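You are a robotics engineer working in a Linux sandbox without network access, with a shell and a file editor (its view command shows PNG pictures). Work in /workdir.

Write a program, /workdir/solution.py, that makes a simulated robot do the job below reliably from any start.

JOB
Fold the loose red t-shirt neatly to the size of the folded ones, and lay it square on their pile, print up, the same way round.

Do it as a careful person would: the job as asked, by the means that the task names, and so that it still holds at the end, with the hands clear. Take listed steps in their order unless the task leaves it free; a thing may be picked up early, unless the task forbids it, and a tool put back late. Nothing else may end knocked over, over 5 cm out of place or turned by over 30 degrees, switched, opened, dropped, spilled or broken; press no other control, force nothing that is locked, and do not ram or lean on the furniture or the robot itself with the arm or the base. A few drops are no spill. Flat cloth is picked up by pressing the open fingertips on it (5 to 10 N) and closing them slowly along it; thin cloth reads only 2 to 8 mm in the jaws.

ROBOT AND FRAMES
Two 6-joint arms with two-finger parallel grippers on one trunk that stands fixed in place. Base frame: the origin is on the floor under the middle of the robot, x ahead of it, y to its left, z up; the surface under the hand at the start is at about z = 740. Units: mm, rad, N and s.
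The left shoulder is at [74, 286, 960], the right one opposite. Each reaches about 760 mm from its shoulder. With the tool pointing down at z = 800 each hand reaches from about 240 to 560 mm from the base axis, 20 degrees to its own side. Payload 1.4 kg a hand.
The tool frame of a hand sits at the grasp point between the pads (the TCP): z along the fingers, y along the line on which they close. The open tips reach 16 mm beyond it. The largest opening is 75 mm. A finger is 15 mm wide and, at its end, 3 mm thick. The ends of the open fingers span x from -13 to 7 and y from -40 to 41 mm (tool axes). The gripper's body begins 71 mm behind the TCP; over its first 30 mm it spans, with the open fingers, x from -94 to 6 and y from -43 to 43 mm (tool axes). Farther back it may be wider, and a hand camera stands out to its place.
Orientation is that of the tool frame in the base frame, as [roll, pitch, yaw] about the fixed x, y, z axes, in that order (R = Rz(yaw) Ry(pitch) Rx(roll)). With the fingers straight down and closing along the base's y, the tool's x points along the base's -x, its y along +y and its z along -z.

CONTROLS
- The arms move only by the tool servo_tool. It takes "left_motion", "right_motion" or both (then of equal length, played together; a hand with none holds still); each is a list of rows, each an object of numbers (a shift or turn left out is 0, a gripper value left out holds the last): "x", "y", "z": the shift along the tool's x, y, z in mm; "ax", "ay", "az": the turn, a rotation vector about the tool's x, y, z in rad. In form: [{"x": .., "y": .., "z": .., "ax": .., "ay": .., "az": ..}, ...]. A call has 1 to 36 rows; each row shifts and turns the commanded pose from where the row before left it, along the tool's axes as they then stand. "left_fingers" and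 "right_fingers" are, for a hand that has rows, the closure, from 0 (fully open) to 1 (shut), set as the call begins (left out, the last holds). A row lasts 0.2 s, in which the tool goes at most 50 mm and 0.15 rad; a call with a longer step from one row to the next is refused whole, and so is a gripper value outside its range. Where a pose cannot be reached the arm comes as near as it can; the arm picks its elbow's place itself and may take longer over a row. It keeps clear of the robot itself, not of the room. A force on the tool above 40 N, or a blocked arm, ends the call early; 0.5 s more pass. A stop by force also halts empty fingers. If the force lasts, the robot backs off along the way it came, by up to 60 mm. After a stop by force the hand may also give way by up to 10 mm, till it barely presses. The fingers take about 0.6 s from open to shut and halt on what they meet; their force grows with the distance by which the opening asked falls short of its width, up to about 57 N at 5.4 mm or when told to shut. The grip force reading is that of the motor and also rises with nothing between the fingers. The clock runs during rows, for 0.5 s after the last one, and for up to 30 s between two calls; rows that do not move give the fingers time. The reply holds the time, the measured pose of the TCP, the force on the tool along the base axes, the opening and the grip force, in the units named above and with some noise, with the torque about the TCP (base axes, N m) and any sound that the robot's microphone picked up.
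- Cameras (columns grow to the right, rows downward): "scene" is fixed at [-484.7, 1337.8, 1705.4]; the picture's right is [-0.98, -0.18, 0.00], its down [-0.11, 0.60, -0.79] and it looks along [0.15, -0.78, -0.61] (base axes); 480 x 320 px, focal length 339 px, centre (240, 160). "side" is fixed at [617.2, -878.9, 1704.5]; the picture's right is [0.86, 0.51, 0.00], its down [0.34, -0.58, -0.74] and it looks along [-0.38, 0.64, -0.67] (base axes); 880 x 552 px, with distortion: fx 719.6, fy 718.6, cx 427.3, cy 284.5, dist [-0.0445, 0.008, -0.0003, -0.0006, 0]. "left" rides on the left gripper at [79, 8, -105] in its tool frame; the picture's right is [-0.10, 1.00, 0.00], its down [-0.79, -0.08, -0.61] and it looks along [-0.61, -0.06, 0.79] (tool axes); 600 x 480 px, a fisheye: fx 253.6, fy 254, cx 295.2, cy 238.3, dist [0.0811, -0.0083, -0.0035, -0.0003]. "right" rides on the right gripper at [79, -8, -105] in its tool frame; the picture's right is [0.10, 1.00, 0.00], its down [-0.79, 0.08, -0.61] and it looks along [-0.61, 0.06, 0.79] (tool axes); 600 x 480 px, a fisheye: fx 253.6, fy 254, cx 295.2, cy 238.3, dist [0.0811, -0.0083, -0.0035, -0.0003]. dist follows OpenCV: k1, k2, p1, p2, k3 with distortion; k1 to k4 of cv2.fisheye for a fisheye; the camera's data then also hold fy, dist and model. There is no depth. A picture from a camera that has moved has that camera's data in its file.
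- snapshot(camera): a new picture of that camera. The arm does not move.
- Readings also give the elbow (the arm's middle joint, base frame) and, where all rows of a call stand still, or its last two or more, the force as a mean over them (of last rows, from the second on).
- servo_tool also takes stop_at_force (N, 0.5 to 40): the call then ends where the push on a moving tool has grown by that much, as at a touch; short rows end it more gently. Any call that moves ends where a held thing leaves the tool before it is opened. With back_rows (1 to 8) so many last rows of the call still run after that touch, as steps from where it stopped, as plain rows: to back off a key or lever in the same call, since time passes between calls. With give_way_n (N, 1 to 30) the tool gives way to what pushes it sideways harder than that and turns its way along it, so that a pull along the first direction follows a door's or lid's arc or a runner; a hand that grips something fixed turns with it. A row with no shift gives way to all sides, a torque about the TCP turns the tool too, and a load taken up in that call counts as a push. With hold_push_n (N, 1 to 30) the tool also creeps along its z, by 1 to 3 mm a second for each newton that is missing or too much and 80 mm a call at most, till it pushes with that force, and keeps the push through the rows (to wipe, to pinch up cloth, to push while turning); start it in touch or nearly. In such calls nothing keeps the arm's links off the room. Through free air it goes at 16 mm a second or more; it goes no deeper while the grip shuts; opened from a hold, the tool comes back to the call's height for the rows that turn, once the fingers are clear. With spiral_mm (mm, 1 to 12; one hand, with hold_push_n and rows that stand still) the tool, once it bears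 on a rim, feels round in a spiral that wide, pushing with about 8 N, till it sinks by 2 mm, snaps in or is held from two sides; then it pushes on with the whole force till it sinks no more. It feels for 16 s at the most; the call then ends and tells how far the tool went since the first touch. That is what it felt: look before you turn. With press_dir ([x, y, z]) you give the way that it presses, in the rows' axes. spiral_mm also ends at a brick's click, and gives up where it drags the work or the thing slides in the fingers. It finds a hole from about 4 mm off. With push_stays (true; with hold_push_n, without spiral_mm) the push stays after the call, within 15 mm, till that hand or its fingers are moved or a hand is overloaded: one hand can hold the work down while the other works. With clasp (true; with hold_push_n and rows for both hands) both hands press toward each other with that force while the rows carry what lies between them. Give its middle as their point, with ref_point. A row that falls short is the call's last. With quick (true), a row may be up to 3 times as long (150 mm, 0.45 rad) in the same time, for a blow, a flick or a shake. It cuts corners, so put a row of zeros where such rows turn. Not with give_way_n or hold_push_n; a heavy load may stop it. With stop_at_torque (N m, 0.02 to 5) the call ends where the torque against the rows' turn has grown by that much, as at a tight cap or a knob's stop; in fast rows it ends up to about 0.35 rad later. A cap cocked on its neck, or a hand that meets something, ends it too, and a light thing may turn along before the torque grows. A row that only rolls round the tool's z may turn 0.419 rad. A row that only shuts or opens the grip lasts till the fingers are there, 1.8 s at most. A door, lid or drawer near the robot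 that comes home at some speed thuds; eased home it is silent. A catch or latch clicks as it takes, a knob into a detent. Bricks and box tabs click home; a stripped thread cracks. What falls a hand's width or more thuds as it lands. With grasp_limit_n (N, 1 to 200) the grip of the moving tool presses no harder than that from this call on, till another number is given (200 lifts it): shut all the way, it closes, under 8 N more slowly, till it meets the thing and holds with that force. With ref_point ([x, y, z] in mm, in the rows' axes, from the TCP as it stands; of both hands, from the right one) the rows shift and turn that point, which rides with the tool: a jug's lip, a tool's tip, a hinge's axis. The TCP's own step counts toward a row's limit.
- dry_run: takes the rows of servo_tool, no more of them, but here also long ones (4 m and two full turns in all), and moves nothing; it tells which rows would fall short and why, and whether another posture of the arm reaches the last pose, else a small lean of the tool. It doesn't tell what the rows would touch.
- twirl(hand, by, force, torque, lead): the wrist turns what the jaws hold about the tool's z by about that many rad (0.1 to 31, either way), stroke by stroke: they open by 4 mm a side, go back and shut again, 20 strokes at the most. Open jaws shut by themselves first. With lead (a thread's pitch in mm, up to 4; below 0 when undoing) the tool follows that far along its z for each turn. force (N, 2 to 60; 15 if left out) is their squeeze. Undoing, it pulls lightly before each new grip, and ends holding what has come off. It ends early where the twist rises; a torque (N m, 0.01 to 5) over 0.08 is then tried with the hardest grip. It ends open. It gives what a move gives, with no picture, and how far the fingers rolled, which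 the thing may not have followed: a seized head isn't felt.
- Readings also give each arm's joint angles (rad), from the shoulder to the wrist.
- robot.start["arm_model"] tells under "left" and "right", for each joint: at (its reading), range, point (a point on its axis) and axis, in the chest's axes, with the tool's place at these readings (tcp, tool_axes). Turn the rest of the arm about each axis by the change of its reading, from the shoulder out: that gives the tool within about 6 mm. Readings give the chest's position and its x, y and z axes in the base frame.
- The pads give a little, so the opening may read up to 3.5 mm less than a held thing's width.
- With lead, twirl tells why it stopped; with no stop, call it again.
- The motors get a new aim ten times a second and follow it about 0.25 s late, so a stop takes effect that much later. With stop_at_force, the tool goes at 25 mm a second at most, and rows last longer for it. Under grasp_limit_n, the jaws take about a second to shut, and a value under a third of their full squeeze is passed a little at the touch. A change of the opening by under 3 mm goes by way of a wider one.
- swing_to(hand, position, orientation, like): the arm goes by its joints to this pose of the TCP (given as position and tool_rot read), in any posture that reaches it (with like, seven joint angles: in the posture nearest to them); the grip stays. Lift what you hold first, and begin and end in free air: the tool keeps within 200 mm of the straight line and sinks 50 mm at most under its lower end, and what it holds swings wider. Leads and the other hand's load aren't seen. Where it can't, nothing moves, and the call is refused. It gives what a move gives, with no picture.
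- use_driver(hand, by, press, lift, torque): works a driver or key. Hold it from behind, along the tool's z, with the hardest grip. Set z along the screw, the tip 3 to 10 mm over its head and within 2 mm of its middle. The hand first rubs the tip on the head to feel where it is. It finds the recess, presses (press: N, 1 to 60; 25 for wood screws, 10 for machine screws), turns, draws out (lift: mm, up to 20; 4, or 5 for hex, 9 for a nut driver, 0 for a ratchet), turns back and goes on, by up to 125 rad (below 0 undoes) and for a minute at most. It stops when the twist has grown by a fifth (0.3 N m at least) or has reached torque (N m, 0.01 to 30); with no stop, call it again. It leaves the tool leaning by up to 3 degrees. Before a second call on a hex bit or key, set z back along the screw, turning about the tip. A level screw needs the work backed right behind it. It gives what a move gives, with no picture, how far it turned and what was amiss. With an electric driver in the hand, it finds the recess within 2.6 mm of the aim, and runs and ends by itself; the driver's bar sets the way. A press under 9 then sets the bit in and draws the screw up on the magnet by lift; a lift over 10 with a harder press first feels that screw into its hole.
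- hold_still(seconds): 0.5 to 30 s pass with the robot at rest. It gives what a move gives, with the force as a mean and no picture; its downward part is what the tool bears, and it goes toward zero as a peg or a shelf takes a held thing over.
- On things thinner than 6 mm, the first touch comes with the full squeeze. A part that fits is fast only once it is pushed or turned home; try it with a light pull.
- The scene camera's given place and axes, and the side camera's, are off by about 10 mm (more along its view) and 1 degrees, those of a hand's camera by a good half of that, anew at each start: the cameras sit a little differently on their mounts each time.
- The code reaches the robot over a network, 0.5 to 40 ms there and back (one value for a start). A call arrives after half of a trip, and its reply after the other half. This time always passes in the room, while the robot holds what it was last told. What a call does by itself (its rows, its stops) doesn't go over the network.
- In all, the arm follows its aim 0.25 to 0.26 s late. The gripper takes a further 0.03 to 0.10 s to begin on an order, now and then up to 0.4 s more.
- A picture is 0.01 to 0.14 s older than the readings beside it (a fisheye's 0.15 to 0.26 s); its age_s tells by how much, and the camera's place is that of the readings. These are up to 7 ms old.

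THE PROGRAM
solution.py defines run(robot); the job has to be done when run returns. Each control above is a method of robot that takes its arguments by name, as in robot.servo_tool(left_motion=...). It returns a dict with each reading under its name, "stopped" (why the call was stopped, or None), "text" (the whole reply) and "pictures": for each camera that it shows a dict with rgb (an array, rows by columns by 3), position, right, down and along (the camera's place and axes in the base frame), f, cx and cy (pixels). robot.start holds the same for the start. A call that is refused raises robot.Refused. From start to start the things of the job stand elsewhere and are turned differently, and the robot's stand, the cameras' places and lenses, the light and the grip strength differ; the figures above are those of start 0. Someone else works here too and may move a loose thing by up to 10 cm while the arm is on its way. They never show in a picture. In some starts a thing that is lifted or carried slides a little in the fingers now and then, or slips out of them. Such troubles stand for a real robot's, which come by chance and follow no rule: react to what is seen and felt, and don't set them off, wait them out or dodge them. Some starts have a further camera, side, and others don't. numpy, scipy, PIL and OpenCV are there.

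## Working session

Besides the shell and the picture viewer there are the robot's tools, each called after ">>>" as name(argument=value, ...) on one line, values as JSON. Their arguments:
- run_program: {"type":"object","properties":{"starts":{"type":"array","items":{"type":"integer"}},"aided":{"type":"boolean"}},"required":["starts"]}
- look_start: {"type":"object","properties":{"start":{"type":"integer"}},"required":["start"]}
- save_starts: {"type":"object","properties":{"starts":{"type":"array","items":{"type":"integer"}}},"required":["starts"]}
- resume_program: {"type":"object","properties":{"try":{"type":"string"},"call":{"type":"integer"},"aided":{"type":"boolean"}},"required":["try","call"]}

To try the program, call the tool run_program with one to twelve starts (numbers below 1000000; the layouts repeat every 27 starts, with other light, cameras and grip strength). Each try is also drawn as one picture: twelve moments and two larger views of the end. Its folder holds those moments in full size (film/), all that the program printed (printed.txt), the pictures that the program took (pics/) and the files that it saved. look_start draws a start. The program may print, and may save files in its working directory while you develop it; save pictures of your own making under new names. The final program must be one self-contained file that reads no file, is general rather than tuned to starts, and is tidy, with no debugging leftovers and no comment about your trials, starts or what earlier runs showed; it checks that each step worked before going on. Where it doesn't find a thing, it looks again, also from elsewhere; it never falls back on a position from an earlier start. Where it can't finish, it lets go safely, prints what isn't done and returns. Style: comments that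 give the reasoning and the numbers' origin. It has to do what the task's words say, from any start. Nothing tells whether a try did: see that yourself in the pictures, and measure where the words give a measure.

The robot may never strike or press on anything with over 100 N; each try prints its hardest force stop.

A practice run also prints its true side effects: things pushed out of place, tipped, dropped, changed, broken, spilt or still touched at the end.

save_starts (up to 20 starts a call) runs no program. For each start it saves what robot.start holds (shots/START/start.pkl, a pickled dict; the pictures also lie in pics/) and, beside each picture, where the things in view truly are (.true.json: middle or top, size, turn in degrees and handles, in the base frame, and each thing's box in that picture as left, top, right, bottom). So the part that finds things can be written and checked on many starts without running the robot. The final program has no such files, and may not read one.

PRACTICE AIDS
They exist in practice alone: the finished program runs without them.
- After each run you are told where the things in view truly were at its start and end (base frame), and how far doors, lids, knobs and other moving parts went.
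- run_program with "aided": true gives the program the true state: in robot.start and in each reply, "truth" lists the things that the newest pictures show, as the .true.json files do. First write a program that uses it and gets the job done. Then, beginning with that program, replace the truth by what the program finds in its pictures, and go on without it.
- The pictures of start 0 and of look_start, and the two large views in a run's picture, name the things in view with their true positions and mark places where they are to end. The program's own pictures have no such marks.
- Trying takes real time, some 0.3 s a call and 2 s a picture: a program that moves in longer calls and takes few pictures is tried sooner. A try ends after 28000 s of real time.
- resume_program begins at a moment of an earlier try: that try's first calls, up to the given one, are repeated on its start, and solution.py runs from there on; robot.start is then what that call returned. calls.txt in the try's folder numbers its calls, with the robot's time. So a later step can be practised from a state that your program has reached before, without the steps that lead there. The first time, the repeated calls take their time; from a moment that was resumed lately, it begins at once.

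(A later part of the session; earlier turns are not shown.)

```bash
cd /workdir; cat dev/p1_view.py
```

```text
# ---------------------------------------------------------------- pictures

RED = 0.15          # (R - G) / (R + G) is about 0.35 on the shirts and below 0 on the table
CLOTH = 5.5         # height at which the outline of flat cloth is seen
APEX = np.array([5.5, 2.1, 16.0])   # the corner of a finger's end that its camera sees (y from the jaw's face)
# A finger's cross-sections as (z, x from, x to, thickness); they fix what it hides.
FINGER = ((16, -13, 5, 3), (-20, -22, 6, 14), (-55, -40, 6, 34), (-75, -40, 6, 34))


class View:
    """A hand camera's picture with the readings that go with it."""

    def __init__(self, hand, arm, picture, reading):
        self.hand, self.arm, self.lens = hand, arm, picture
        self.rgb = picture["rgb"]
        self.q = np.array(reading[hand + "_joint angles"])[arm.used]
        self.tcp = np.array(reading[hand + "_position"], float)
        self.tool = Rotation.from_euler("xyz", reading[hand + "_tool_rot"]).as_matrix()
        self.gap = reading[hand + "_finger_gap"]
        axes = Rotation.from_matrix(np.array([picture[k] for k in ("right", "down", "along")]).T).as_matrix()
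        self.mount = self.tool.T @ (np.asarray(picture["position"]) - self.tcp), self.tool.T @ axes
        self.own = np.zeros(6)          # what this one picture is off by beyond the arm's errors
        self.place()
        colour = cv2.GaussianBlur(self.rgb.astype(np.float32), (0, 0), 0.9)
        r, g, b = cv2.split(colour)
        self.red = (r - g) / (r + g + 14)
        self.light = g
        # The table is the bluest large thing in view, by 0.05 to 0.2 as the camera's colour cast has it.
        blue = (b - r) / (b + r + 14)
        arm.table_blue = max(arm.table_blue, np.percentile(np.where(self.unhidden() & (g > 30), blue, -1), 90))
        self.blue = blue - (0.65 * arm.table_blue - 0.025)      # above 0 on the table, below on grey and white

    def mounted(self, error):
        return self.mount[0] + error[12:15], turn(error[9:12]) @ self.mount[1]

    def pose(self, error=None):
        error = self.arm.error if error is None else error
        shift, rotation = self.arm.correction(self.q, error)
        position, axes = self.mounted(error)
        tool = rotation @ self.tool
        return self.tcp + shift + tool @ position + self.own[3:], turn(self.own[:3]) @ tool @ axes

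    def place(self):
        self.position, self.axes = self.pose()

    def pixels(self, rays):
        """Fisheye projection of directions in camera axes."""
        k, across = self.lens["dist"], np.hypot(rays[..., 0], rays[..., 1]) + 1e-9
        t = np.minimum(np.arctan2(across, rays[..., 2]), 1.5)
        scale = t * (1 + t**2 * (k[0] + t**2 * (k[1] + t**2 * (k[2] + t**2 * k[3])))) / across
        return np.stack([self.lens["cx"] + self.lens["f"] * scale * rays[..., 0],
                         self.lens["cy"] + self.lens["fy"] * scale * rays[..., 1]], -1)

    def rays(self, pixels):
        k = self.lens["dist"]
        a = (pixels - [self.lens["cx"], self.lens["cy"]]) / [self.lens["f"], self.lens["fy"]]
        t = bent = np.linalg.norm(a, axis=-1, keepdims=True) + 1e-9
        for _ in range(8):
            t = bent / (1 + t**2 * (k[0] + t**2 * (k[1] + t**2 * (k[2] + t**2 * k[3]))))
        return np.concatenate([a * np.sin(t) / bent, np.cos(t)], -1)

    def project(self, points):
        return self.pixels((points - self.position) @ self.axes)

    def ground(self, rays, height):
        """Where rays (camera axes) meet the level plane at this height over the table."""
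        d = rays @ self.axes.T
        return self.position[:2] + d[..., :2] * ((TABLE + height - self.position[2]) / np.minimum(d[..., 2], -1e-3))[..., None]

    def on_hand(self, points, error=None):
        """Pixels of points given in tool axes."""
        position, axes = self.mounted(self.arm.error if error is None else error)
        return self.pixels((points - position) @ axes)

    def unhidden(self):
        """Mask of the pixels inside the lens's circle that the hand itself does not cover."""
        hidden = np.zeros(self.rgb.shape[:2], np.uint8)
        for side in (-1, 1):
            corners = [[x, side * (self.gap / 2 + y), z] for z, x0, x1, w in FINGER for x in (x0, x1) for y in (0, w)]
            cv2.fillConvexPoly(hidden, cv2.convexHull(self.on_hand(np.array(corners, float)).astype(np.int32)), 1)
        top = int(self.on_hand(np.array([6.0, 0.0, -55.0]))[1])
        hidden[top:] = 1
        margin = 5 if self.arm.error.any() else 13      # the camera's mount is 10 px off until calibrated
        hidden = cv2.dilate(hidden, cv2.getStructuringElement(cv2.MORPH_ELLIPSE, (2 * margin + 1,) * 2))
        lens = np.zeros_like(hidden)
        cv2.circle(lens, (int(self.lens["cx"]), int(self.lens["cy"])), 292, 1, -1)
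        lens[:3] = lens[:, :3] = lens[:, -3:] = 0
        return (lens > 0) & (hidden == 0)

    def edges(self):
        """Rays to the red's border, rays a pixel farther out, and whether table (else print) lies there."""
        def sample(image, p):
            return cv2.remap(image.astype(np.float32), p[None].astype(np.float32), None, cv2.INTER_LINEAR)[0]
        mask = cv2.morphologyEx((self.red > RED).astype(np.uint8), cv2.MORPH_OPEN, np.ones((3, 3), np.uint8))
        found = [c[::2, 0] for c in cv2.findContours(mask, cv2.RETR_LIST, cv2.CHAIN_APPROX_NONE)[0] if len(c) > 12]
        p = np.vstack(found + [np.zeros((1, 2))]).astype(float)
        smooth = cv2.GaussianBlur(np.clip(self.red, -0.1, 0.4), (0, 0), 1.3)
        out = -unit(np.c_[sample(cv2.Sobel(smooth, -1, 1, 0), p), sample(cv2.Sobel(smooth, -1, 0, 1), p)])
        inner, outer = sample(self.red, p - 3 * out), sample(self.red, p + 3 * out)
        for _ in range(2):      # slide each point to where the redness is halfway between its sides
            slope = np.maximum(sample(self.red, p - out) - sample(self.red, p + out), 0.04) / 2
            p += out * np.clip((sample(self.red, p) - (inner + outer) / 2) / slope, -1, 1)[:, None]
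        lighter = sample(self.light, p + 2 * out) / (sample(self.light, p - 3 * out) + 1)
        table = (sample(self.blue, p + 4 * out) > -0.015) & (sample(self.light, p + 4 * out) > 18)
        white = ~table & (lighter > 1.5) & (sample(self.light, p + 2 * out) > 110)
        keep = (table | white) & (inner > RED + 0.03) & (sample(self.unhidden(), p) > 0.99) & (sample(self.blue, p - 3 * out) < -0.05)
        return self.rays(p[keep]), self.rays((p + out)[keep]), table[keep]


def fingertips(views):
    """Pixels of both fingers' ends. Only the fingers stay dark in every one of a hand's pictures."""
    bright = np.max([v.rgb.max(2) for v in views], 0).astype(np.float32)
    tips = []
    for side in (-1, 1):
        x, y = views[0].on_hand(APEX * [1, side, 1] + [0, side * views[0].gap / 2, 0]).astype(int)
        window = bright[y - 30:y + 45, x - 35:x + 35]
        dark = (window < (np.percentile(window, 8) + np.median(window[:12])) / 2).astype(np.uint8)
        _, label, stats, _ = cv2.connectedComponentsWithStats(dark)
        rows, columns = np.nonzero(label == 1 + np.argmax(stats[1:, cv2.CC_STAT_AREA]))
        end = rows <= rows.min() + 2
        tips.append([x - 35 + columns[end].mean(), y - 30 + rows.min() - 0.5])
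    return np.array(tips)


def calibrate(views, arms, region):
    """Fit the arms' errors so that all pictures put the shirt's outline and print in the same place.

    Returns each picture's median misfit in mm."""
    size = len(Arm.SPREAD)
    first = {hand: i * size for i, hand in enumerate(HANDS)}
    spread = np.r_[Arm.SPREAD, Arm.SPREAD, np.tile([0.003] * 3 + [0.7] * 3, len(views))]
    edges = [v.edges() for v in views]
    seen = {hand: fingertips([v for v in views if v.hand == hand]) for hand in HANDS}
    for gate in (45, 35, 25, 18, 12, 8, 6, 4, 4, 3, 3):
        state = np.r_[arms["left"].error, arms["right"].error, np.concatenate([v.own for v in views])]
        H, g = np.diag(spread**-2), -state / spread**2
        clouds = []
        for i, (view, (rays, beyond, table)) in enumerate(zip(views, edges)):
            # How the camera turns and shifts with each unknown.
            moves = np.zeros((6, len(state)))
            moves[:, 2 * size + 6 * i:2 * size + 6 * i + 6] = np.eye(6)
            for k, step in enumerate(np.diag(Arm.SPREAD * 0.05)):
                position, axes = view.pose(view.arm.error + step)
                moves[:, first[view.hand] + k] = np.r_[turn_of(axes @ view.axes.T), position - view.position] / step[k]
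            # The hands are read right to a few millimetres, whatever their turn.
            arm_only = moves.copy()
            arm_only[:, 2 * size:] = arm_only[:, first[view.hand] + 9:first[view.hand] + 15] = 0
            shift = view.arm.correction(view.q)[0]
            J = arm_only[3:] + np.cross(arm_only[:3].T, view.tcp + shift - view.position).T
            H += J.T @ J * 0.05
            g -= J.T @ shift * 0.05
            p = view.ground(rays, CLOTH)
            reach = np.c_[p - view.position[:2], np.full(len(p), TABLE + CLOTH - view.position[2])]
            use = (np.linalg.norm(reach[:, :2], axis=1) < -1.6 * reach[:, 2]) & region(p, gate + 15) & (table | (gate <= 8))
            along = view.ground(unit(rays + 0.004 * np.cross(rays, unit(beyond - rays))), CLOTH) - p
            normal = unit(along[:, ::-1] * [1, -1])
            pixel = ((view.ground(beyond, CLOTH) - p) * normal).sum(1)
            normal *= np.sign(pixel)[:, None]
            parallax = (reach[:, :2] * normal).sum(1) / -reach[:, 2]
            lifted = np.c_[normal, parallax]
            J = np.c_[np.cross(reach, lifted), lifted]
            clouds.append([x[use] for x in (p, normal, table, J, pixel, parallax)] + [moves])
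        keys = [np.c_[p, gate * 1.5 * normal, 1e3 * table] for p, normal, table, *_ in clouds]
        misfits = [[] for _ in views]
        for b, (pb, nb, _, Jb, sb, hb, mb) in enumerate(clouds):
            tree = cKDTree(keys[b])
            for a, (pa, na, table, Ja, sa, ha, ma) in enumerate(clouds):
                if a == b or min(len(pa), len(pb)) < 20:
                    continue
                distance, j = tree.query(keys[a], distance_upper_bound=gate + 2)
                i = np.nonzero(np.isfinite(distance))[0]
                j = j[i]
                miss = ((pa[i] - pb[j]) * unit(na[i] + nb[j])).sum(1)
                # Folded edges stand up to 10 mm higher than flat ones, so unlike viewing angles count less.
                noise = 0.3 + 0.25 * (sa[i]**2 + sb[j]**2) + (np.where(table[i], 4, 1) * (ha[i] - hb[j]))**2 + (gate / 4)**2 * (gate > 4)
                weight = 0.3 / len(views) / (noise + miss**2)
                J, moves = np.c_[Ja[i], -Jb[j]], np.vstack([ma, mb])
                H += moves.T @ (J.T * weight @ J) @ moves
                g -= moves.T @ (J.T @ (weight * miss))
                misfits[a].append(np.abs(miss))
        for hand in HANDS:
            view = next(v for v in views if v.hand == hand)
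            ends = np.array([APEX * [1, side, 1] + [0, side * view.gap / 2, 0] for side in (-1, 1)])
            now = view.on_hand(ends).ravel()
            J = np.zeros((4, len(state)))
            for k, step in enumerate(np.diag(Arm.SPREAD * 0.05)):
                J[:, first[hand] + k] = (view.on_hand(ends, view.arm.error + step).ravel() - now) / step[k]
            H += J.T @ J
            g += J.T @ (seen[hand].ravel() - now)
        state += np.linalg.solve(H, g)
        for hand in HANDS:
            arms[hand].error = state[first[hand]:first[hand] + size].copy()
        for view, own in zip(views, state[2 * size:].reshape(-1, 6)):
            view.own = own.copy()
            view.place()
    return [np.median(np.concatenate(m + [[9.0]])) for m in misfits]


GRID = 2.0                                              # mm per cell of the plan of the table
PLAN_X, PLAN_Y = np.arange(80, 900, GRID), np.arange(-760, 640, GRID)


def densify(polygon, spacing=3.0):
    """Evenly spaced points of a closed anticlockwise polygon, and its outward normals there."""
    closed = np.vstack([polygon, polygon[:1]])
    length = np.r_[0, np.cumsum(np.linalg.norm(np.diff(closed, axis=0), axis=1))]
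    s = np.arange(0, length[-1], spacing)
    points = np.c_[np.interp(s, length, closed[:, 0]), np.interp(s, length, closed[:, 1])]
    along = unit(np.roll(points, -2, 0) - np.roll(points, 2, 0))
    return points, along[:, ::-1] * [1, -1]


class Patch:
    """One connected red area on the table: its outline, and the cells of white print in it."""

    def __init__(self, contour, white, table):
        corner = [PLAN_X[0], PLAN_Y[0]]
        polygon = contour[:, 0, ::-1] * GRID + corner
        if cv2.contourArea(polygon.astype(np.float32), oriented=True) < 0:
            polygon = polygon[::-1]
        points, self.normals = densify(np.mean([np.roll(polygon, k, 0) for k in (-1, 0, 1)], 0))
        self.points = points + self.normals * GRID / 2       # contours run through the border cells' middles
        inside = cv2.drawContours(np.zeros(white.shape, np.uint8), [contour], -1, 1, -1)
        cells = np.argwhere(inside) * GRID + corner
        self.area, self.centre = len(cells) * GRID**2, cells.mean(0)
        # White specks along the outline are glare on its edge, not print.
        self.print = np.argwhere(cv2.erode(inside, np.ones((7, 7), np.uint8)) & white) * GRID + corner
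        # Where no table shows beyond the outline and its shadow, it is only the end of the view.
        beyond = np.array([(self.points + mm * self.normals - corner) / GRID for mm in (5, 9, 14)])
        beyond = np.clip(beyond, 0, np.array(table.shape) - 1).astype(int)
        self.seen = table[beyond[..., 0], beyond[..., 1]].any(0)

    def farthest(self, direction):
        reach = self.points @ unit(direction)
        return self.points[reach > reach.max() - 1.5].mean(0)

    def depth(self, point):
        """Distance of a point from the outline, positive inside."""
        return cv2.pointPolygonTest(self.points.astype(np.float32), (float(point[0]), float(point[1])), True)


def plan(views, height):
    """Masks over the plan's cells at this height: red, bare table and white print."""
    cells = np.stack(np.meshgrid(PLAN_X, PLAN_Y, [TABLE + height], indexing="ij"), -1)[:, :, 0]
    red, table, white = np.zeros((3,) + cells.shape[:2], bool)
    for view in views:
        pixels = view.project(cells).astype(np.float32)
        redness, blueness, light, free = (cv2.remap(image.astype(np.float32), pixels, None, cv2.INTER_LINEAR)
                                          for image in (view.red, view.blue, view.light, view.unhidden()))
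        free = (free > 0.99) & (np.linalg.norm(cells[..., :2] - view.position[:2], axis=-1) < 2.2 * (view.position[2] - TABLE))
        is_red, is_blue = free & (redness > RED), free & (redness < RED) & (blueness > 0)
        if not is_red.any() or not is_blue.any():
            continue
        red |= is_red
        white |= free & ~is_red & (blueness < 0.02) & (light > 1.6 * np.median(light[is_red]))
        table |= is_blue & (light > 0.4 * np.median(light[is_blue]))
    return red, table, white


def patches(views, height=CLOTH):
    """The red areas that the views show, largest first, as seen at this height over the table."""
    red, table, white = plan(views, height)
    # A raised edge hides the table behind it from one side only: what any view shows as table is table.
    cloth, kernel = (red & ~table).astype(np.uint8), np.ones((3, 3), np.uint8)
    cloth = cv2.morphologyEx(cv2.morphologyEx(cloth, cv2.MORPH_CLOSE, kernel), cv2.MORPH_OPEN, kernel)
    contours = cv2.findContours(cloth, cv2.RETR_EXTERNAL, cv2.CHAIN_APPROX_NONE)[0]
    found = [Patch(c, white, table) for c in contours if cv2.contourArea(c) * GRID**2 > 4000]
    return sorted(found, key=lambda patch: -patch.area)


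def front_edge(views):
    """The x at which the table top begins."""
    table = cv2.morphologyEx(plan(views, 0.0)[1].astype(np.uint8), cv2.MORPH_OPEN, np.ones((7, 7), np.uint8))
    _, label, stats, _ = cv2.connectedComponentsWithStats(table)
    table = (label == 1 + np.argmax(stats[1:, cv2.CC_STAT_AREA]))[:, np.abs(PLAN_Y) < 400]
    return float(np.percentile(PLAN_X[np.argmax(table[:, table.any(0)], 0)], 40))
```

```bash
cd /workdir; cat dev/p3_shapes.py dev/dbg.py dev/var.py dev/mk.py
```

```text
# ---------------------------------------------------------------- shapes

# Half the outline of the flat shirt in mm, measured in pictures of it: u runs from the hem to
# the neck, where it is 0. Neck, collar tip, shoulder, cuff's top and bottom, armpit, hem corner.
HALF = np.array([(1, 0), (4, 30), (15, 54), (2, 72), (-11, 100), (-30, 150), (-52, 200), (-88, 265),
                 (-181, 210), (-171, 175), (-420, 175)], float)
CUFF, ARMPIT, HEM = HALF[7], HALF[9], HALF[10]
PATTERN, PATTERN_NORMALS = densify(np.vstack([HALF, HALF[:0:-1] * [1, -1]]))


def align(points, normals, model, model_normals, frame, gates):
    """Move a frame till a model outline, given in it, lies on observed outline points.

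    Returns the frame and how many millimetres of the model's outline are matched."""
    for gate in gates:
        tree = cKDTree(np.c_[frame.local(points), 1.2 * gate * normals @ np.array([frame.u, frame.v]).T])
        distance, nearest = tree.query(np.c_[model, 1.2 * gate * model_normals], distance_upper_bound=gate)
        i = np.nonzero(np.isfinite(distance))[0]
        if len(i) < 12:
            return frame, 0.0
        p, n = model[i], model_normals[i]
        middle = p.mean(0)
        miss = ((frame.local(points[nearest[i]]) - p) * n).sum(1)
        J = np.c_[n, (p - middle)[:, 0] * n[:, 1] - (p - middle)[:, 1] * n[:, 0]]
        weight = 1 / (1 + (4 * miss / gate)**2)
        du, dv, angle = np.linalg.solve(J.T * weight @ J + np.diag([0.3, 0.3, 1000]), J.T @ (weight * miss))
        frame = Frame(Frame(frame(*(middle + [du, dv])), frame.angle + np.degrees(angle))(*-middle), frame.angle + np.degrees(angle))
    return frame, 3.0 * np.sum(np.abs(miss) < 5)


def fit_shirt(patch, frame, part=lambda u, v: u < np.inf, gates=(60, 45, 35, 25, 18, 12, 10, 10)):
    """The frame of the pattern, or of a part of it, that lies best on a patch's outline."""
    use = part(*PATTERN.T)
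    return align(patch.points[patch.seen], patch.normals[patch.seen], PATTERN[use], PATTERN_NORMALS[use], frame, gates)


def find_shirt(patch):
    """The pattern's frame, whichever way the shirt lies: folded-over parts simply find no match."""
    guesses = (Frame(patch.centre - heading(angle) * HEM[0] * 0.45, angle) for angle in range(0, 360, 20))
    return max((fit_shirt(patch, guess) for guess in guesses), key=lambda fit: fit[1])


def drift(old, new, spot, count):
    """How far the count outline points nearest to a spot have shifted between two looks; None if they differ."""
    near = np.nonzero(new.seen)[0]
    near = near[np.argsort(np.linalg.norm(new.points[near] - spot, axis=1))[:count]]
    frame, matched = align(old.points, old.normals, new.points[near] - spot, new.normals[near], Frame(spot, 0), (40, 28, 20, 14, 10))
    return spot - frame.origin if matched > max(60, 1.5 * len(near)) else None


def line_through(points, outward):
    """A frame on the straight line through most of the points, its u across the line, near the bearing outward."""
    if len(points) < 10:
        raise Trouble("an edge of the shirt is not to be seen")
    out = Frame(points.mean(0), outward)
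    u, v = out.local(points).T
    weight = 1.0 * (u > np.percentile(u, 80) - 60)
    for _ in range(8):
        slope, offset = np.polyfit(v, u, 1, w=weight)
        weight = 1 / np.hypot(1, (u - offset - slope * v) / 2)
    return Frame(out(offset, 0), outward - np.degrees(np.arctan(slope)))


def straight_edge(patch, frame, side, span):
    """The line of the outline that faces side (u, v), within a span across that way."""
    outward, across = frame.angle + bearing(side), frame.local(patch.points) @ np.abs(side[::-1])
    facing = patch.seen & (patch.normals @ heading(outward) > 0.75)
    return line_through(patch.points[facing & (across > span[0]) & (across < span[1])], outward)


def crossing(a, b):
    """Where two lines meet."""
    return np.linalg.solve([a.u, b.u], [a.u @ a.origin, b.u @ b.origin])


def mirrored(point, line):
    """A point's image in the line through a frame's origin across its u."""
    return point - 2 * line.local(point)[0] * line.u


def rectangle(patch, toward):
    """Centre frame and size (length, width) of the box round a patch, its u the side nearest to a bearing."""
    def spans(angle):
        return np.percentile(Frame((0, 0), angle).local(patch.points), (4, 96), axis=0)
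    angle = min(toward + np.arange(-45, 45, 0.5), key=lambda a: np.prod(np.diff(spans(a), axis=0)))
    low, high = spans(angle)
    return Frame(Frame((0, 0), angle)(*(low + high) / 2), angle), high - low


def between(a, b, t, pivot):
    """The frame a share t of the way from a to b, with its point pivot going straight."""
    angle = a.angle + wrap(b.angle - a.angle) * t
    return Frame(Frame(a(*pivot) + (b(*pivot) - a(*pivot)) * t, angle)(*-np.array(pivot)), angle)


def trailing(start, goal, size):
    """Frames of a packet drawn by its near right corner from start to goal.

    It follows like a trailer whose axle lies two thirds along its diagonal, so the axle
    has to run on a curve that begins and ends along that diagonal."""
    diagonal, axle = bearing(size), np.array(size) * V.get("axle", 1 / 6)
    a, d = start(*axle), goal(*axle)
    # Turning early and ending on a long bend keeps the corner leading while the packet climbs the pile.
    b = a - 0.12 * np.linalg.norm(d - a) * heading(start.angle + diagonal)
    c = d + 0.48 * np.linalg.norm(d - a) * heading(goal.angle + diagonal)
    t = np.linspace(0, 1, 41)[:, None]**1.5
    points = (1 - t)**3 * a + 3 * t * (1 - t)**2 * b + 3 * t**2 * (1 - t) * c + t**3 * d
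    behind = (1 - t)**2 * (a - b) + 2 * t * (1 - t) * (b - c) + t**2 * (c - d)
    return [Frame(Frame(p, bearing(q) - diagonal)(*-axle), bearing(q) - diagonal) for p, q in zip(points, behind)]


# ================================================================ development only
import pickle, base64, sys, traceback, zlib
np.set_printoptions(suppress=True, linewidth=200, precision=1)
_T = []
def note(*a):
    if not _T: _T.append(open('trace.txt', 'w'))
    print(*a, file=_T[0]); _T[0].flush()
NECKS={0:(601,24),1:(672,46),2:(650,-153),3:(647,0),4:(649,78),5:(691,38),6:(590,-37),7:(566,-78),8:(624,140),9:(591,68),10:(700,-25),11:(722,11),12:(611,-126),13:(621,103),14:(631,94),15:(629,55),16:(678,95),17:(621,-5),18:(656,71),19:(660,46),20:(645,42),21:(601,62),22:(603,75),23:(769,-117),24:(644,77),25:(695,86),26:(629,97)}
class Spy:
    def __init__(s, r): s.r = r; s.start = r.start; s.Refused = r.Refused; s.n = 0; s.step = ''; s.truth = {}; s.t0 = time.time(); s.job = None; s.k = 0; s.views = []; s.keep(r.start)
    def keep(s, o):
        for t in o.get('truth', []): s.truth[t['name'] + ('2' if 'folded' in t['name'] and t['centre'][2] < 760 else '')] = t
    def servo_tool(s, **a):
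        o = s.r.servo_tool(**a); s.n += 1; s.keep(o); H = s.job.hands; H.reading.update(o)
        f = sys._getframe(1); who = []
        while f and f.f_code.co_name != 'run': who.append(f.f_code.co_name); f = f.f_back
        line = f"{s.n:3d} t={o['clock']:5.1f} r={time.time()-s.t0:4.0f} {'.'.join(w for w in who[::-1] if w not in ('servo','follow','move','attempt','first_fold'))}"
        for h in HANDS:
            if h + '_motion' in a:
                line += f" | {h[0]} n{len(a[h+'_motion'])} {(H.tip(h)-[0,0,TABLE]).round().astype(int)} off{(H.read(h)[0]-H.sent[h][0]).round().astype(int)} F{np.round(o[h+'_force']).astype(int)} g{o[h+'_finger_gap']}"
        note(line, o['stopped'] or '', *[l for l in o['text'].split('\n') if 'reach' in l or 'short' in l])
        return o
    def snapshot(s, camera):
        o = s.r.snapshot(camera=camera); s.n += 1; s.keep(o); return o
    def __getattr__(s, k): return getattr(s.r, k)
def ortho(v, h, X, Y):
    cells = np.stack(np.meshgrid(X, Y, [TABLE + h], indexing='ij'), -1)[:, :, 0]
    px = v.project(cells).astype(np.float32); free = cv2.remap(v.unhidden().astype(np.float32), px, None, cv2.INTER_LINEAR) > .99
    d = np.linalg.norm(cells - v.position, axis=-1)
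    return cv2.remap(v.rgb, px, None, cv2.INTER_CUBIC), np.where(free, d / (v.position[2] - TABLE) * d, 1e9)
def record(views, tag):
    s = SPY[0]; s.k += 1
    s.views.append((s.k, s.step, tag, s.n, [dict(v.__dict__, red=None, blue=None, light=None, rgb=cv2.imencode('.png', v.rgb)[1], lens={k: x for k, x in v.lens.items() if k != 'rgb'}, arm=None, error=v.arm.error.copy()) for v in views], dict(s.truth)))
_look = Hands.look
def look(self, hands=HANDS):
    views = _look(self, hands); record(views, 'look'); return views
Hands.look = look
def spy_side():
    s = SPY[0]
    if 'side' in s.cams: s.snapshot('side'); note('    side picture, call', s.n)
def peek(H, hands): H.look(list(hands))
_stay = Hands.stay
def stay(self, hands, rows=1, gap=None, **o):
    if PEEK and gap is not None: peek(self, hands)
    _stay(self, hands, rows, gap, **o)
    if PEEK and gap: peek(self, hands); spy_side()
Hands.stay = stay
SPY = []
def state(job):
    pack = lambda x: ('F', x.origin, x.angle) if isinstance(x, Frame) else ('P', x.__dict__) if isinstance(x, Patch) else ('x', x)
    H = job.hands
    return dict(job={k: pack(x) for k, x in job.__dict__.items() if k != 'hands'}, sent=dict(H.sent), aim=dict(H.aim), arms={h: dict(H.arms[h].__dict__) for h in HANDS},
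                reading={k: x for k, x in H.reading.items() if k not in ('pictures', 'truth')}, n=SPY[0].n, cams=SPY[0].cams, layout=SPY[0].layout, truth=dict(SPY[0].truth))
def restore(robot, S):
    job = Job.__new__(Job); H = job.hands = Hands.__new__(Hands); H.robot = robot; H.sent = S['sent']; H.aim = S['aim']; H.reading = S['reading']; H.arms = {}
    for h in HANDS: H.arms[h] = Arm.__new__(Arm); H.arms[h].__dict__.update(S['arms'][h])
    for k, x in S['job'].items():
        if x[0] == 'P': p = Patch.__new__(Patch); p.__dict__.update(x[1])
        setattr(job, k, Frame(*x[1:]) if x[0] == 'F' else p if x[0] == 'P' else x[1])
    return job
def run(robot):
    s = Spy(robot); SPY[:] = [s]; steps = list(Job.STEPS); saved = {}
    if robot.start.get('clock', 1) > 0.5 or 'arm_model' not in robot.start:
        here = np.r_[robot.start.get('left_position', [0]*3), robot.start.get('right_position', [0]*3)]; now = robot.start.get('clock', 0)
        step, S = min(pickle.loads(zlib.decompress(base64.b64decode(CHECKPOINTS))), key=lambda c: np.abs(np.r_[c[1]['reading']['left_position'], c[1]['reading']['right_position']] - here).sum() + abs(c[1]['reading']['clock'] - now))
        job = restore(s, S); s.n = S['n']; s.cams = S['cams']; s.layout = S['layout']; s.truth = dict(S['truth'], **s.truth); steps = steps[steps.index(step):]; note('resumed', step, s.layout, list(robot.start), here, S['reading']['left_position'])
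    else:
        job = Job(s); s.cams = list(robot.start['pictures']); T = s.truth.get('red t-shirt')
        s.layout = min(NECKS, key=lambda k: np.hypot(*(np.array(NECKS[k]) - T['neck'][:2]))) if T else -1
    s.job = job; V.update(VARIANTS.get(s.layout, {})); note('layout', s.layout, V)
    try:
        for step in steps:
            s.step = step; saved[step] = state(job); note('==', step, 'after call', s.n)
            job.attempt(getattr(job, step))
            note('   ', {k: (x.origin.round().tolist(), round(x.angle, 1)) if isinstance(x, Frame) else np.round(x, 1).tolist() for k, x in job.__dict__.items() if isinstance(x, (Frame, float, tuple, np.ndarray)) or k == 'misfit' and step == 'survey'})
            T = s.truth.get('red t-shirt')
            if T: note('    TRUTH', *[(k, T.get(k)) for k in ('own_corners', 'neck', 'top_z', 'corners')])
            if step == V.get('until', UNTIL): break
        saved['end'] = state(job)
    except Exception:
        print(s.step, traceback.format_exc()[-700:]); note(traceback.format_exc())
        try: job.hands.stay(HANDS, gap=40); job.look_from(CLOSER)
        except Exception: pass
    finally:
        pickle.dump(dict(saved=saved, views=s.views, arms={h: job.hands.arms[h].__dict__ for h in HANDS}), open('log.pkl', 'wb'))
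PEEK = True; UNTIL = 'put_on_pile'
VARIANTS = {}
# mk.py [run:step ...] : build the development solution, with checkpoints to resume from
import sys,pickle,base64,zlib,os
os.chdir('/workdir'); C=[]
for a in sys.argv[1:]:
    run,step=a.split(':'); step,_,as_=step.partition('='); S=pickle.load(open(f'runs/{run}/log.pkl','rb'))['saved'][step]; C.append((as_ or step,S)); print(run,step,'call',S['n'])
src=''.join(open(f'dev/{f}.py').read() for f in('p0_base','p1_view','p2_motion','p3_shapes','p4_job','dbg','var'))
open('solution.py','w').write(src+'CHECKPOINTS=%r\n'%base64.b64encode(zlib.compress(pickle.dumps(C))))
```

```bash
cd /workdir; cat dev/show.py dev/sides.py dev/pile.py; ls runs; python3 dev/lay.py; ls runs/022_start37; grep -vE "\| [lr] n|side picture" runs/022_start37/trace.txt
```

```text
# show.py out cols mm_per_px regex runs... : plan views of a run's looks ("step k" matched by regex); env BOX=x0,x1,y0,y1  H=height RAW=1
import sys,re,os,pickle
exec(''.join(open('/workdir/dev/%s.py'%f).read() for f in('p0_base','p1_view','p2_motion','p3_shapes')))
def load(run):
    L=pickle.load(open(f'/workdir/runs/{run}/log.pkl','rb')); out=[]
    for k,step,tag,n,vs,truth in L['views']:
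        views=[]
        for d in vs:
            arm=Arm.__new__(Arm); arm.__dict__.update(L['arms'][d['hand']]); v=View.__new__(View); v.__dict__.update(d); v.arm=arm; v.rgb=cv2.imdecode(d['rgb'],1); v.place(); views.append(v)
        out.append((k,step,n,views,truth))
    return L,out
def colours(v):
    r,g,b=cv2.split(cv2.GaussianBlur(v.rgb.astype(np.float32),(0,0),0.9)); v.red=(r-g)/(r+g+14); v.blue=(b-r)/(b+r+14)-(0.65*getattr(v.arm,'table_blue',.12)-0.025); v.light=g; return v
def ortho(v,h,X,Y):
    cells=np.stack(np.meshgrid(X,Y,[TABLE+h],indexing='ij'),-1)[:,:,0]
    px=v.project(cells).astype(np.float32); free=cv2.remap(v.unhidden().astype(np.float32),px,None,cv2.INTER_LINEAR)>.99
    d=np.linalg.norm(cells-v.position,axis=-1); im=cv2.remap(v.rgb,px,None,cv2.INTER_CUBIC).astype(np.float32)
    red=(im[...,0]>1.5*im[...,1])&free
    if red.sum()>50: im*=200/np.percentile(im[...,0][red],70)
    return np.clip(im,0,255).astype(np.uint8),np.where(free,d/(v.position[2]-TABLE)*d,1e9)
def mosaic(views,h,box,s):
    X=np.arange(box[1],box[0],-s); Y=np.arange(box[3],box[2],-s); o=[ortho(v,h,X,Y) for v in views]
    w=np.array([a[1] for a in o]); im=np.take_along_axis(np.array([a[0] for a in o]),w.argmin(0)[None,...,None],0)[0]; im[w.min(0)>1e8]=0
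    im=np.ascontiguousarray(im[...,::-1])
    for x in range(0,900,100):
        for y in range(-800,700,100):
            c=(int((box[3]-y)/s),int((box[1]-x)/s)); cv2.drawMarker(im,c,(0,255,255) if y==0 and x==400 else (255,255,255),cv2.MARKER_CROSS,5)
    return im
def sheet(ims,cols,out):
    H=max(i.shape[0] for i in ims); W=max(i.shape[1] for i in ims); ims=[np.pad(i,((0,H-i.shape[0]+2),(0,W-i.shape[1]+2),(0,0))) for i in ims]
    while len(ims)%cols: ims.append(ims[0]*0)
    cv2.imwrite(out,np.vstack([np.hstack(ims[i:i+cols]) for i in range(0,len(ims),cols)]))
if __name__=='__main__':
    out,cols,s,rx=sys.argv[1],int(sys.argv[2]),float(sys.argv[3]),sys.argv[4]; ims=[]
    box=[float(x) for x in os.environ.get('BOX','130,760,-340,380').split(',')]
    for run in sys.argv[5:]:
        L,looks=load(run); last={}
        for k,step,n,views,truth in looks: last[step]=k
        for k,step,n,views,truth in looks:
            name=f"{step} {k}"+(' last' if last[step]==k else '')
            if not re.search(rx,name): continue
            if os.environ.get('RAW'):
                for v in views:
                    x0,y0,x1,y1=[int(x) for x in os.environ.get('CROP','100,40,500,360').split(',')]
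                    im=v.rgb[y0:y1,x0:x1,::-1].astype(np.float32); im=(255*np.clip(im/np.percentile(im,99.5),0,1)**.75).astype(np.uint8); im=cv2.resize(im,None,fx=1/s,fy=1/s,interpolation=cv2.INTER_CUBIC)
                    cv2.putText(im,f'{run[:3]}/{run[9:]} {name} {v.hand[0]}',(4,14),0,0.45,(0,255,255),1); ims.append(im)
                continue
            im=mosaic(views,float(os.environ.get('H',6)),box,s); cv2.putText(im,f'{run[:3]}/{run[9:]} {name}',(4,14),0,0.45,(0,255,255),1); ims.append(im)
    sheet(ims,cols,'/workdir/view/'+out+'.png')
# sides.py out cols scale runs... : side pictures cropped round a point (env AT=x,y,z R=mm), and the last plan view
import sys,glob,json,os,cv2,numpy as np; sys.path.insert(0,'/workdir/dev')
from show import *
out,cols,px=sys.argv[1],int(sys.argv[2]),int(sys.argv[3]); P=np.array([float(x) for x in os.environ.get('AT','480,0,800').split(',')]); R=float(os.environ.get('R',250)); ims=[]
for run in sys.argv[4:]:
    fs=sorted(glob.glob(f'/workdir/runs/{run}/pics/*_side.png')); fs=[f for f in fs if '/000_' not in f][-int(os.environ.get('N',99)):]
    for f in fs:
        c=json.load(open(f[:-4]+'.json')); d=P-c['position']; z=d@c['along']; u,v=c['cx']+c['f']*(d@c['right'])/z,c['cy']+c['f']*(d@c['down'])/z; r=c['f']*R/z
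        im=cv2.warpAffine(cv2.imread(f),np.array([[1,0,r-u],[0,1,r-v]])*px/2/r,(px,px),flags=cv2.INTER_CUBIC); cv2.putText(im,run[:3]+'/'+run[9:]+' '+f[-12:-9],(4,14),0,0.45,(0,255,255),1); ims.append(im)
    if not os.environ.get('NOPLAN'):
        L,looks=load(run); ims.append(mosaic(looks[-1][3],float(os.environ.get('H',25)),[P[0]-R*.8,P[0]+R*.8,P[1]-R*.8,P[1]+R*.8],1.6*R/px))
sheet(ims,cols,'/workdir/view/'+out+'.png')
import pickle,sys
for r in sys.argv[1:]:
    L=pickle.load(open(f'/workdir/runs/{r}/log.pkl','rb'))
    for k,step,tag,n,vs,T in L['views']:
        a=T.get('folded red t-shirt',{}); b=T['red t-shirt']
        print(r,k,step,n,a.get('centre'),a.get('yaw'),'|',b['centre'],b['top_z'],'neck',b['neck'],b['corners'])
003_start0
004_start0
004_start5
004_start6
005_start0
005_start1
005_start10
005_start15
005_start20
005_start5
005_start6
005_start7
006_start0
006_start13
006_start14
006_start6
006_start7
006_start9
007_start0
007_start10
007_start7
008_start0
008_start10
008_start7
009_start0
009_start10
009_start7
010_start0
010_start10
010_start12
010_start14
010_start23
010_start4
011_start0
011_start10
011_start7
012_start0
013_start7
014_start0
015_start0
016_start0
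017_start0
018_start7
019_start7
020_start7
021_start7
022_start37
022_start48
022_start50
0 neck [601  24] 13 Lhem [154  95] Rhem [ 230 -236] cuffL [432  79] [430 206] pile [400.0, -462.0] -73.0 gun [355.0, 385.0] side
1 neck [672  46] 2 Lhem [246 202] Rhem [ 258 -138] cuffL [517 133] [539 258] pile [442.0, -420.0] -97.0 gun [406.0, 435.0] side
2 neck [ 650 -153] -25 Lhem [341 179] Rhem [ 197 -129] cuffL [551  -5] [627  96] pile [389.0, -515.0] -81.0 gun [406.0, 335.0] side
3 neck [647   0] -29 Lhem [361 352] Rhem [197  54] cuffL [558 154] [641 250] pile [434.0, -334.0] -98.0 gun [406.0, 485.0] side
4 neck [649  78] -17 Lhem [298 364] Rhem [198  40] cuffL [531 211] [593 322] pile [390.0, -307.0] -80.0 gun [405.0, 535.0] side
5 neck [691  38] -6 Lhem [293 254] Rhem [255 -84] cuffL [551 147] [591 267] pile [459.0, -414.0] -74.0 gun [0, 0] side
6 neck [590 -37] -7 Lhem [194 182] Rhem [ 153 -155] cuffL [451  73] [491 193] pile [350.0, -386.0] -93.0 gun [406.0, 435.0] side
7 neck [566 -78] -17 Lhem [213 205] Rhem [ 115 -121] cuffL [447  54] [508 165] pile [399.0, -470.0] -94.0 gun [356.0, 385.0] side
8 neck [624 140] -6 Lhem [223 350] Rhem [189  12] cuffL [482 246] [520 367] pile [364.0, -326.0] -91.0 gun [405.0, 535.0] side
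9 neck [591  68] 0 Lhem [171 238] Rhem [ 171 -102] cuffL [439 160] [465 284] pile [426.0, -397.0] -85.0 gun [356.0, 435.0] side
10 neck [700 -25] 4 Lhem [269 113] Rhem [ 294 -226] cuffL [542  55] [558 181] pile [394.0, -468.0] -80.0 gun [406.0, 385.0] side
11 neck [722  11] -17 Lhem [373 299] Rhem [271 -25] cuffL [605 145] [667 255] pile [0, 0] None gun [455.0, 486.0] side
12 neck [ 611 -126] -26 Lhem [307 211] Rhem [159 -95] cuffL [514  23] [592 124] pile [317.0, -488.0] -91.0 gun [356.0, 335.0] side
13 neck [621 103] 6 Lhem [186 228] Rhem [ 222 -111] cuffL [461 178] [473 304] pile [338.0, -342.0] -90.0 gun [356.0, 485.0] side
14 neck [631  94] 13 Lhem [184 166] Rhem [ 260 -166] cuffL [463 149] [460 276] pile [396.0, -399.0] -95.0 gun [356.0, 435.0] side
15 neck [629  55] 4 Lhem [198 193] Rhem [ 223 -146] cuffL [471 135] [488 261] pile [362.0, -412.0] -84.0 gun [406.0, 435.0] side
16 neck [678  95] -19 Lhem [334 390] Rhem [225  68] cuffL [563 231] [627 340] pile [427.0, -305.0] -96.0 gun [405.0, 535.0] side
17 neck [621  -5] -22 Lhem [294 309] Rhem [168  -7] cuffL [514 137] [584 243] pile [432.0, -341.0] -102.0 gun [356.0, 485.0] side
18 neck [656  71] 12 Lhem [209 150] Rhem [ 280 -183] cuffL [488 129] [487 256] pile [478.0, -382.0] -98.0 gun [405.0, 435.0] side
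19 neck [660  46] -20 Lhem [324 350] Rhem [207  30] cuffL [549 185] [616 292] pile [467.0, -352.0] -101.0 gun [406.0, 485.0] side
20 neck [645  42] -6 Lhem [244 253] Rhem [210 -86] cuffL [503 148] [541 269] pile [513.0, -401.0] -90.0 gun [405.0, 435.0] side
21 neck [601  62] -6 Lhem [201 274] Rhem [166 -64] cuffL [459 169] [498 290] pile [362.0, -294.0] -78.0 gun [405.0, 535.0] side
22 neck [603  75] -9 Lhem [216 310] Rhem [161 -25] cuffL [468 191] [513 309] pile [425.0, -365.0] -74.0 gun [406.0, 485.0] side
23 neck [ 769 -117] -8 Lhem [377 111] Rhem [ 329 -226] cuffL [631  -4] [675 115] pile [412.0, -532.0] -85.0 gun [456.0, 335.0] side
24 neck [644  77] -7 Lhem [248 297] Rhem [207 -41] cuffL [505 187] [545 307] pile [444.0, -360.0] -74.0 gun [455.0, 486.0] side
25 neck [695  86] -2 Lhem [281 269] Rhem [270 -71] cuffL [546 182] [576 306] pile [441.0, -385.0] -90.0 gun [456.0, 485.0] side
26 neck [629  97] -20 Lhem [291 399] Rhem [176  79] cuffL [517 235] [583 343] pile [405.0, -317.0] -85.0 gun [0, 0] side
calls.txt
film
film.png
log.pkl
pics
printed.txt
solution.py
trace.txt
layout 10 {}
== survey after call 0
    {'level': 5.5, 'misfit': [0.6, 0.6, 0.7, 0.6, 0.5, 0.5, 1.4, 1.1, 0.7, 1.5, 0.9, 0.6, 0.6, 0.5, 0.6, 0.5, 0.6, 0.5, 0.6, 0.6], 'free': [-357.0, 325.0], 'front': 198.0, 'top': 63.0, 'pile': ([383.0, -469.0], 10.3), 'size': [204.6, 172.4]}
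    TRUTH ('own_corners', [[292.0, 113.0, 756.0], [492.0, -150.0, 750.0], [639.0, -285.0, 743.0], [571.0, 0.0, 749.0]]) ('neck', [701.0, -25.0, 742.0]) ('top_z', 759.0) ('corners', [[405.0, -219.0, 752.0], [629.0, -293.0, 743.0], [669.0, 93.0, 746.0], [284.0, 107.0, 755.0]])
== first_fold after call 37
    matched 552.0
    TROUBLE the shirt does not lie spread out with its print up
    matched 621.0
    drift left [367.7  57. ] [ 1.7 -5.9]
    drift right [ 620.9 -170.1] [3.1 0.7]
    matched 729.0
    drift right [ 510.9 -189.1] [-4.1  1.5]
    corner -104.56313419896216
    corner -4.6451201221059275
    drift left [271.2 104.1] [-1.2  0.1]
    {'level': 5.5, 'free': [-357.0, 325.0], 'front': 198.0, 'top': 63.0, 'pile': ([383.0, -469.0], 10.3), 'size': [204.6, 172.4], 'shirt': ([520.0, -220.0], -90.0)}
    TRUTH ('own_corners', [[360.0, 164.0, 748.0], [564.0, 194.0, 746.0], [474.0, -126.0, 761.0], [308.0, -127.0, 742.0]]) ('neck', [538.0, -231.0, 742.0]) ('top_z', 770.0) ('corners', [[317.0, 125.0, 746.0], [308.0, -127.0, 742.0], [617.0, -217.0, 745.0], [612.0, 201.0, 742.0]])
== second_fold after call 103
    matched 393.0 neck 88.65060123218427 skew -2.18872768723665
    drift left [345.8 155. ] [-1.9 -2.9]
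    drift right [ 303.4 -113.8] [-3.3  9. ]
    strip [437.3 190.7]
    {'level': 12.0, 'free': [-357.0, 325.0], 'front': 198.0, 'top': 63.0, 'pile': ([383.0, -469.0], 10.3), 'size': [204.6, 172.4], 'shirt': ([554.0, -220.0], -86.0), 'strip': ([528.0, -16.0], -87.0)}
    TRUTH ('own_corners', [[502.0, 163.0, 747.0], [559.0, 194.0, 745.0], [469.0, -129.0, 745.0], [565.0, -108.0, 752.0]]) ('neck', [534.0, -232.0, 742.0]) ('top_z', 782.0) ('corners', [[434.0, 187.0, 744.0], [451.0, -221.0, 744.0], [612.0, -217.0, 751.0], [608.0, 203.0, 753.0]])
== cross_fold after call 126
    drift left [467.3  91.3] [-1.2 -9.9]
    drift right [ 588.8 -122.5] [-4.3  3.9]
    strip [427.4 204.8]
    drift left [267.2  71.5] [-0.6 -4.5]
    drift right [260.7 -68.6] [ 0.4 16.6]
    packet [217.1 221.5]
    {'level': 20.0, 'free': [-357.0, 325.0], 'front': 198.0, 'top': 63.0, 'pile': ([383.0, -469.0], 10.3), 'size': [204.6, 172.4], 'shirt': ([554.0, -220.0], -86.0), 'strip': ([455.0, 13.0], 180.5), 'packet': ([556.0, 10.0], -2.5)}
    TRUTH ('own_corners', [[623.0, 30.0, 746.0], [647.0, -36.0, 744.0], [563.0, 51.0, 759.0], [557.0, -14.0, 745.0]]) ('neck', [659.0, 7.0, 743.0]) ('top_z', 794.0) ('corners', [[458.0, 100.0, 766.0], [460.0, -100.0, 759.0], [656.0, -92.0, 749.0], [640.0, 98.0, 752.0]])
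== put_on_pile after call 174
    drift right [467.7 -90.7] [-3.1  8.8]
    model [ 534.8 -149.4] 30.99469317124275
    model [ 474.5 -323.7] 22.87655391349356
    model [ 383.3 -471.6] 9.738136896661722
    result [6.1 3.4] 6.771556208570843 [227.8 218.7] [217.2 184.3]
    {'level': 20.0, 'free': [-357.0, 325.0], 'front': 198.0, 'top': 42.0, 'pile': ([383.0, -472.0], 9.7), 'size': [217.2, 184.3], 'shirt': ([554.0, -220.0], -86.0), 'strip': ([455.0, 13.0], 180.5), 'packet': ([389.0, -467.0], 16.5)}
    TRUTH ('own_corners', [[459.0, -418.0, 788.0], [501.0, -477.0, 785.0], [398.0, -416.0, 800.0], [410.0, -481.0, 786.0]]) ('neck', [500.0, -439.0, 786.0]) ('top_z', 833.0) ('corners', [[283.0, -396.0, 804.0], [331.0, -589.0, 793.0], [523.0, -529.0, 777.0], [462.0, -347.0, 790.0]])
```

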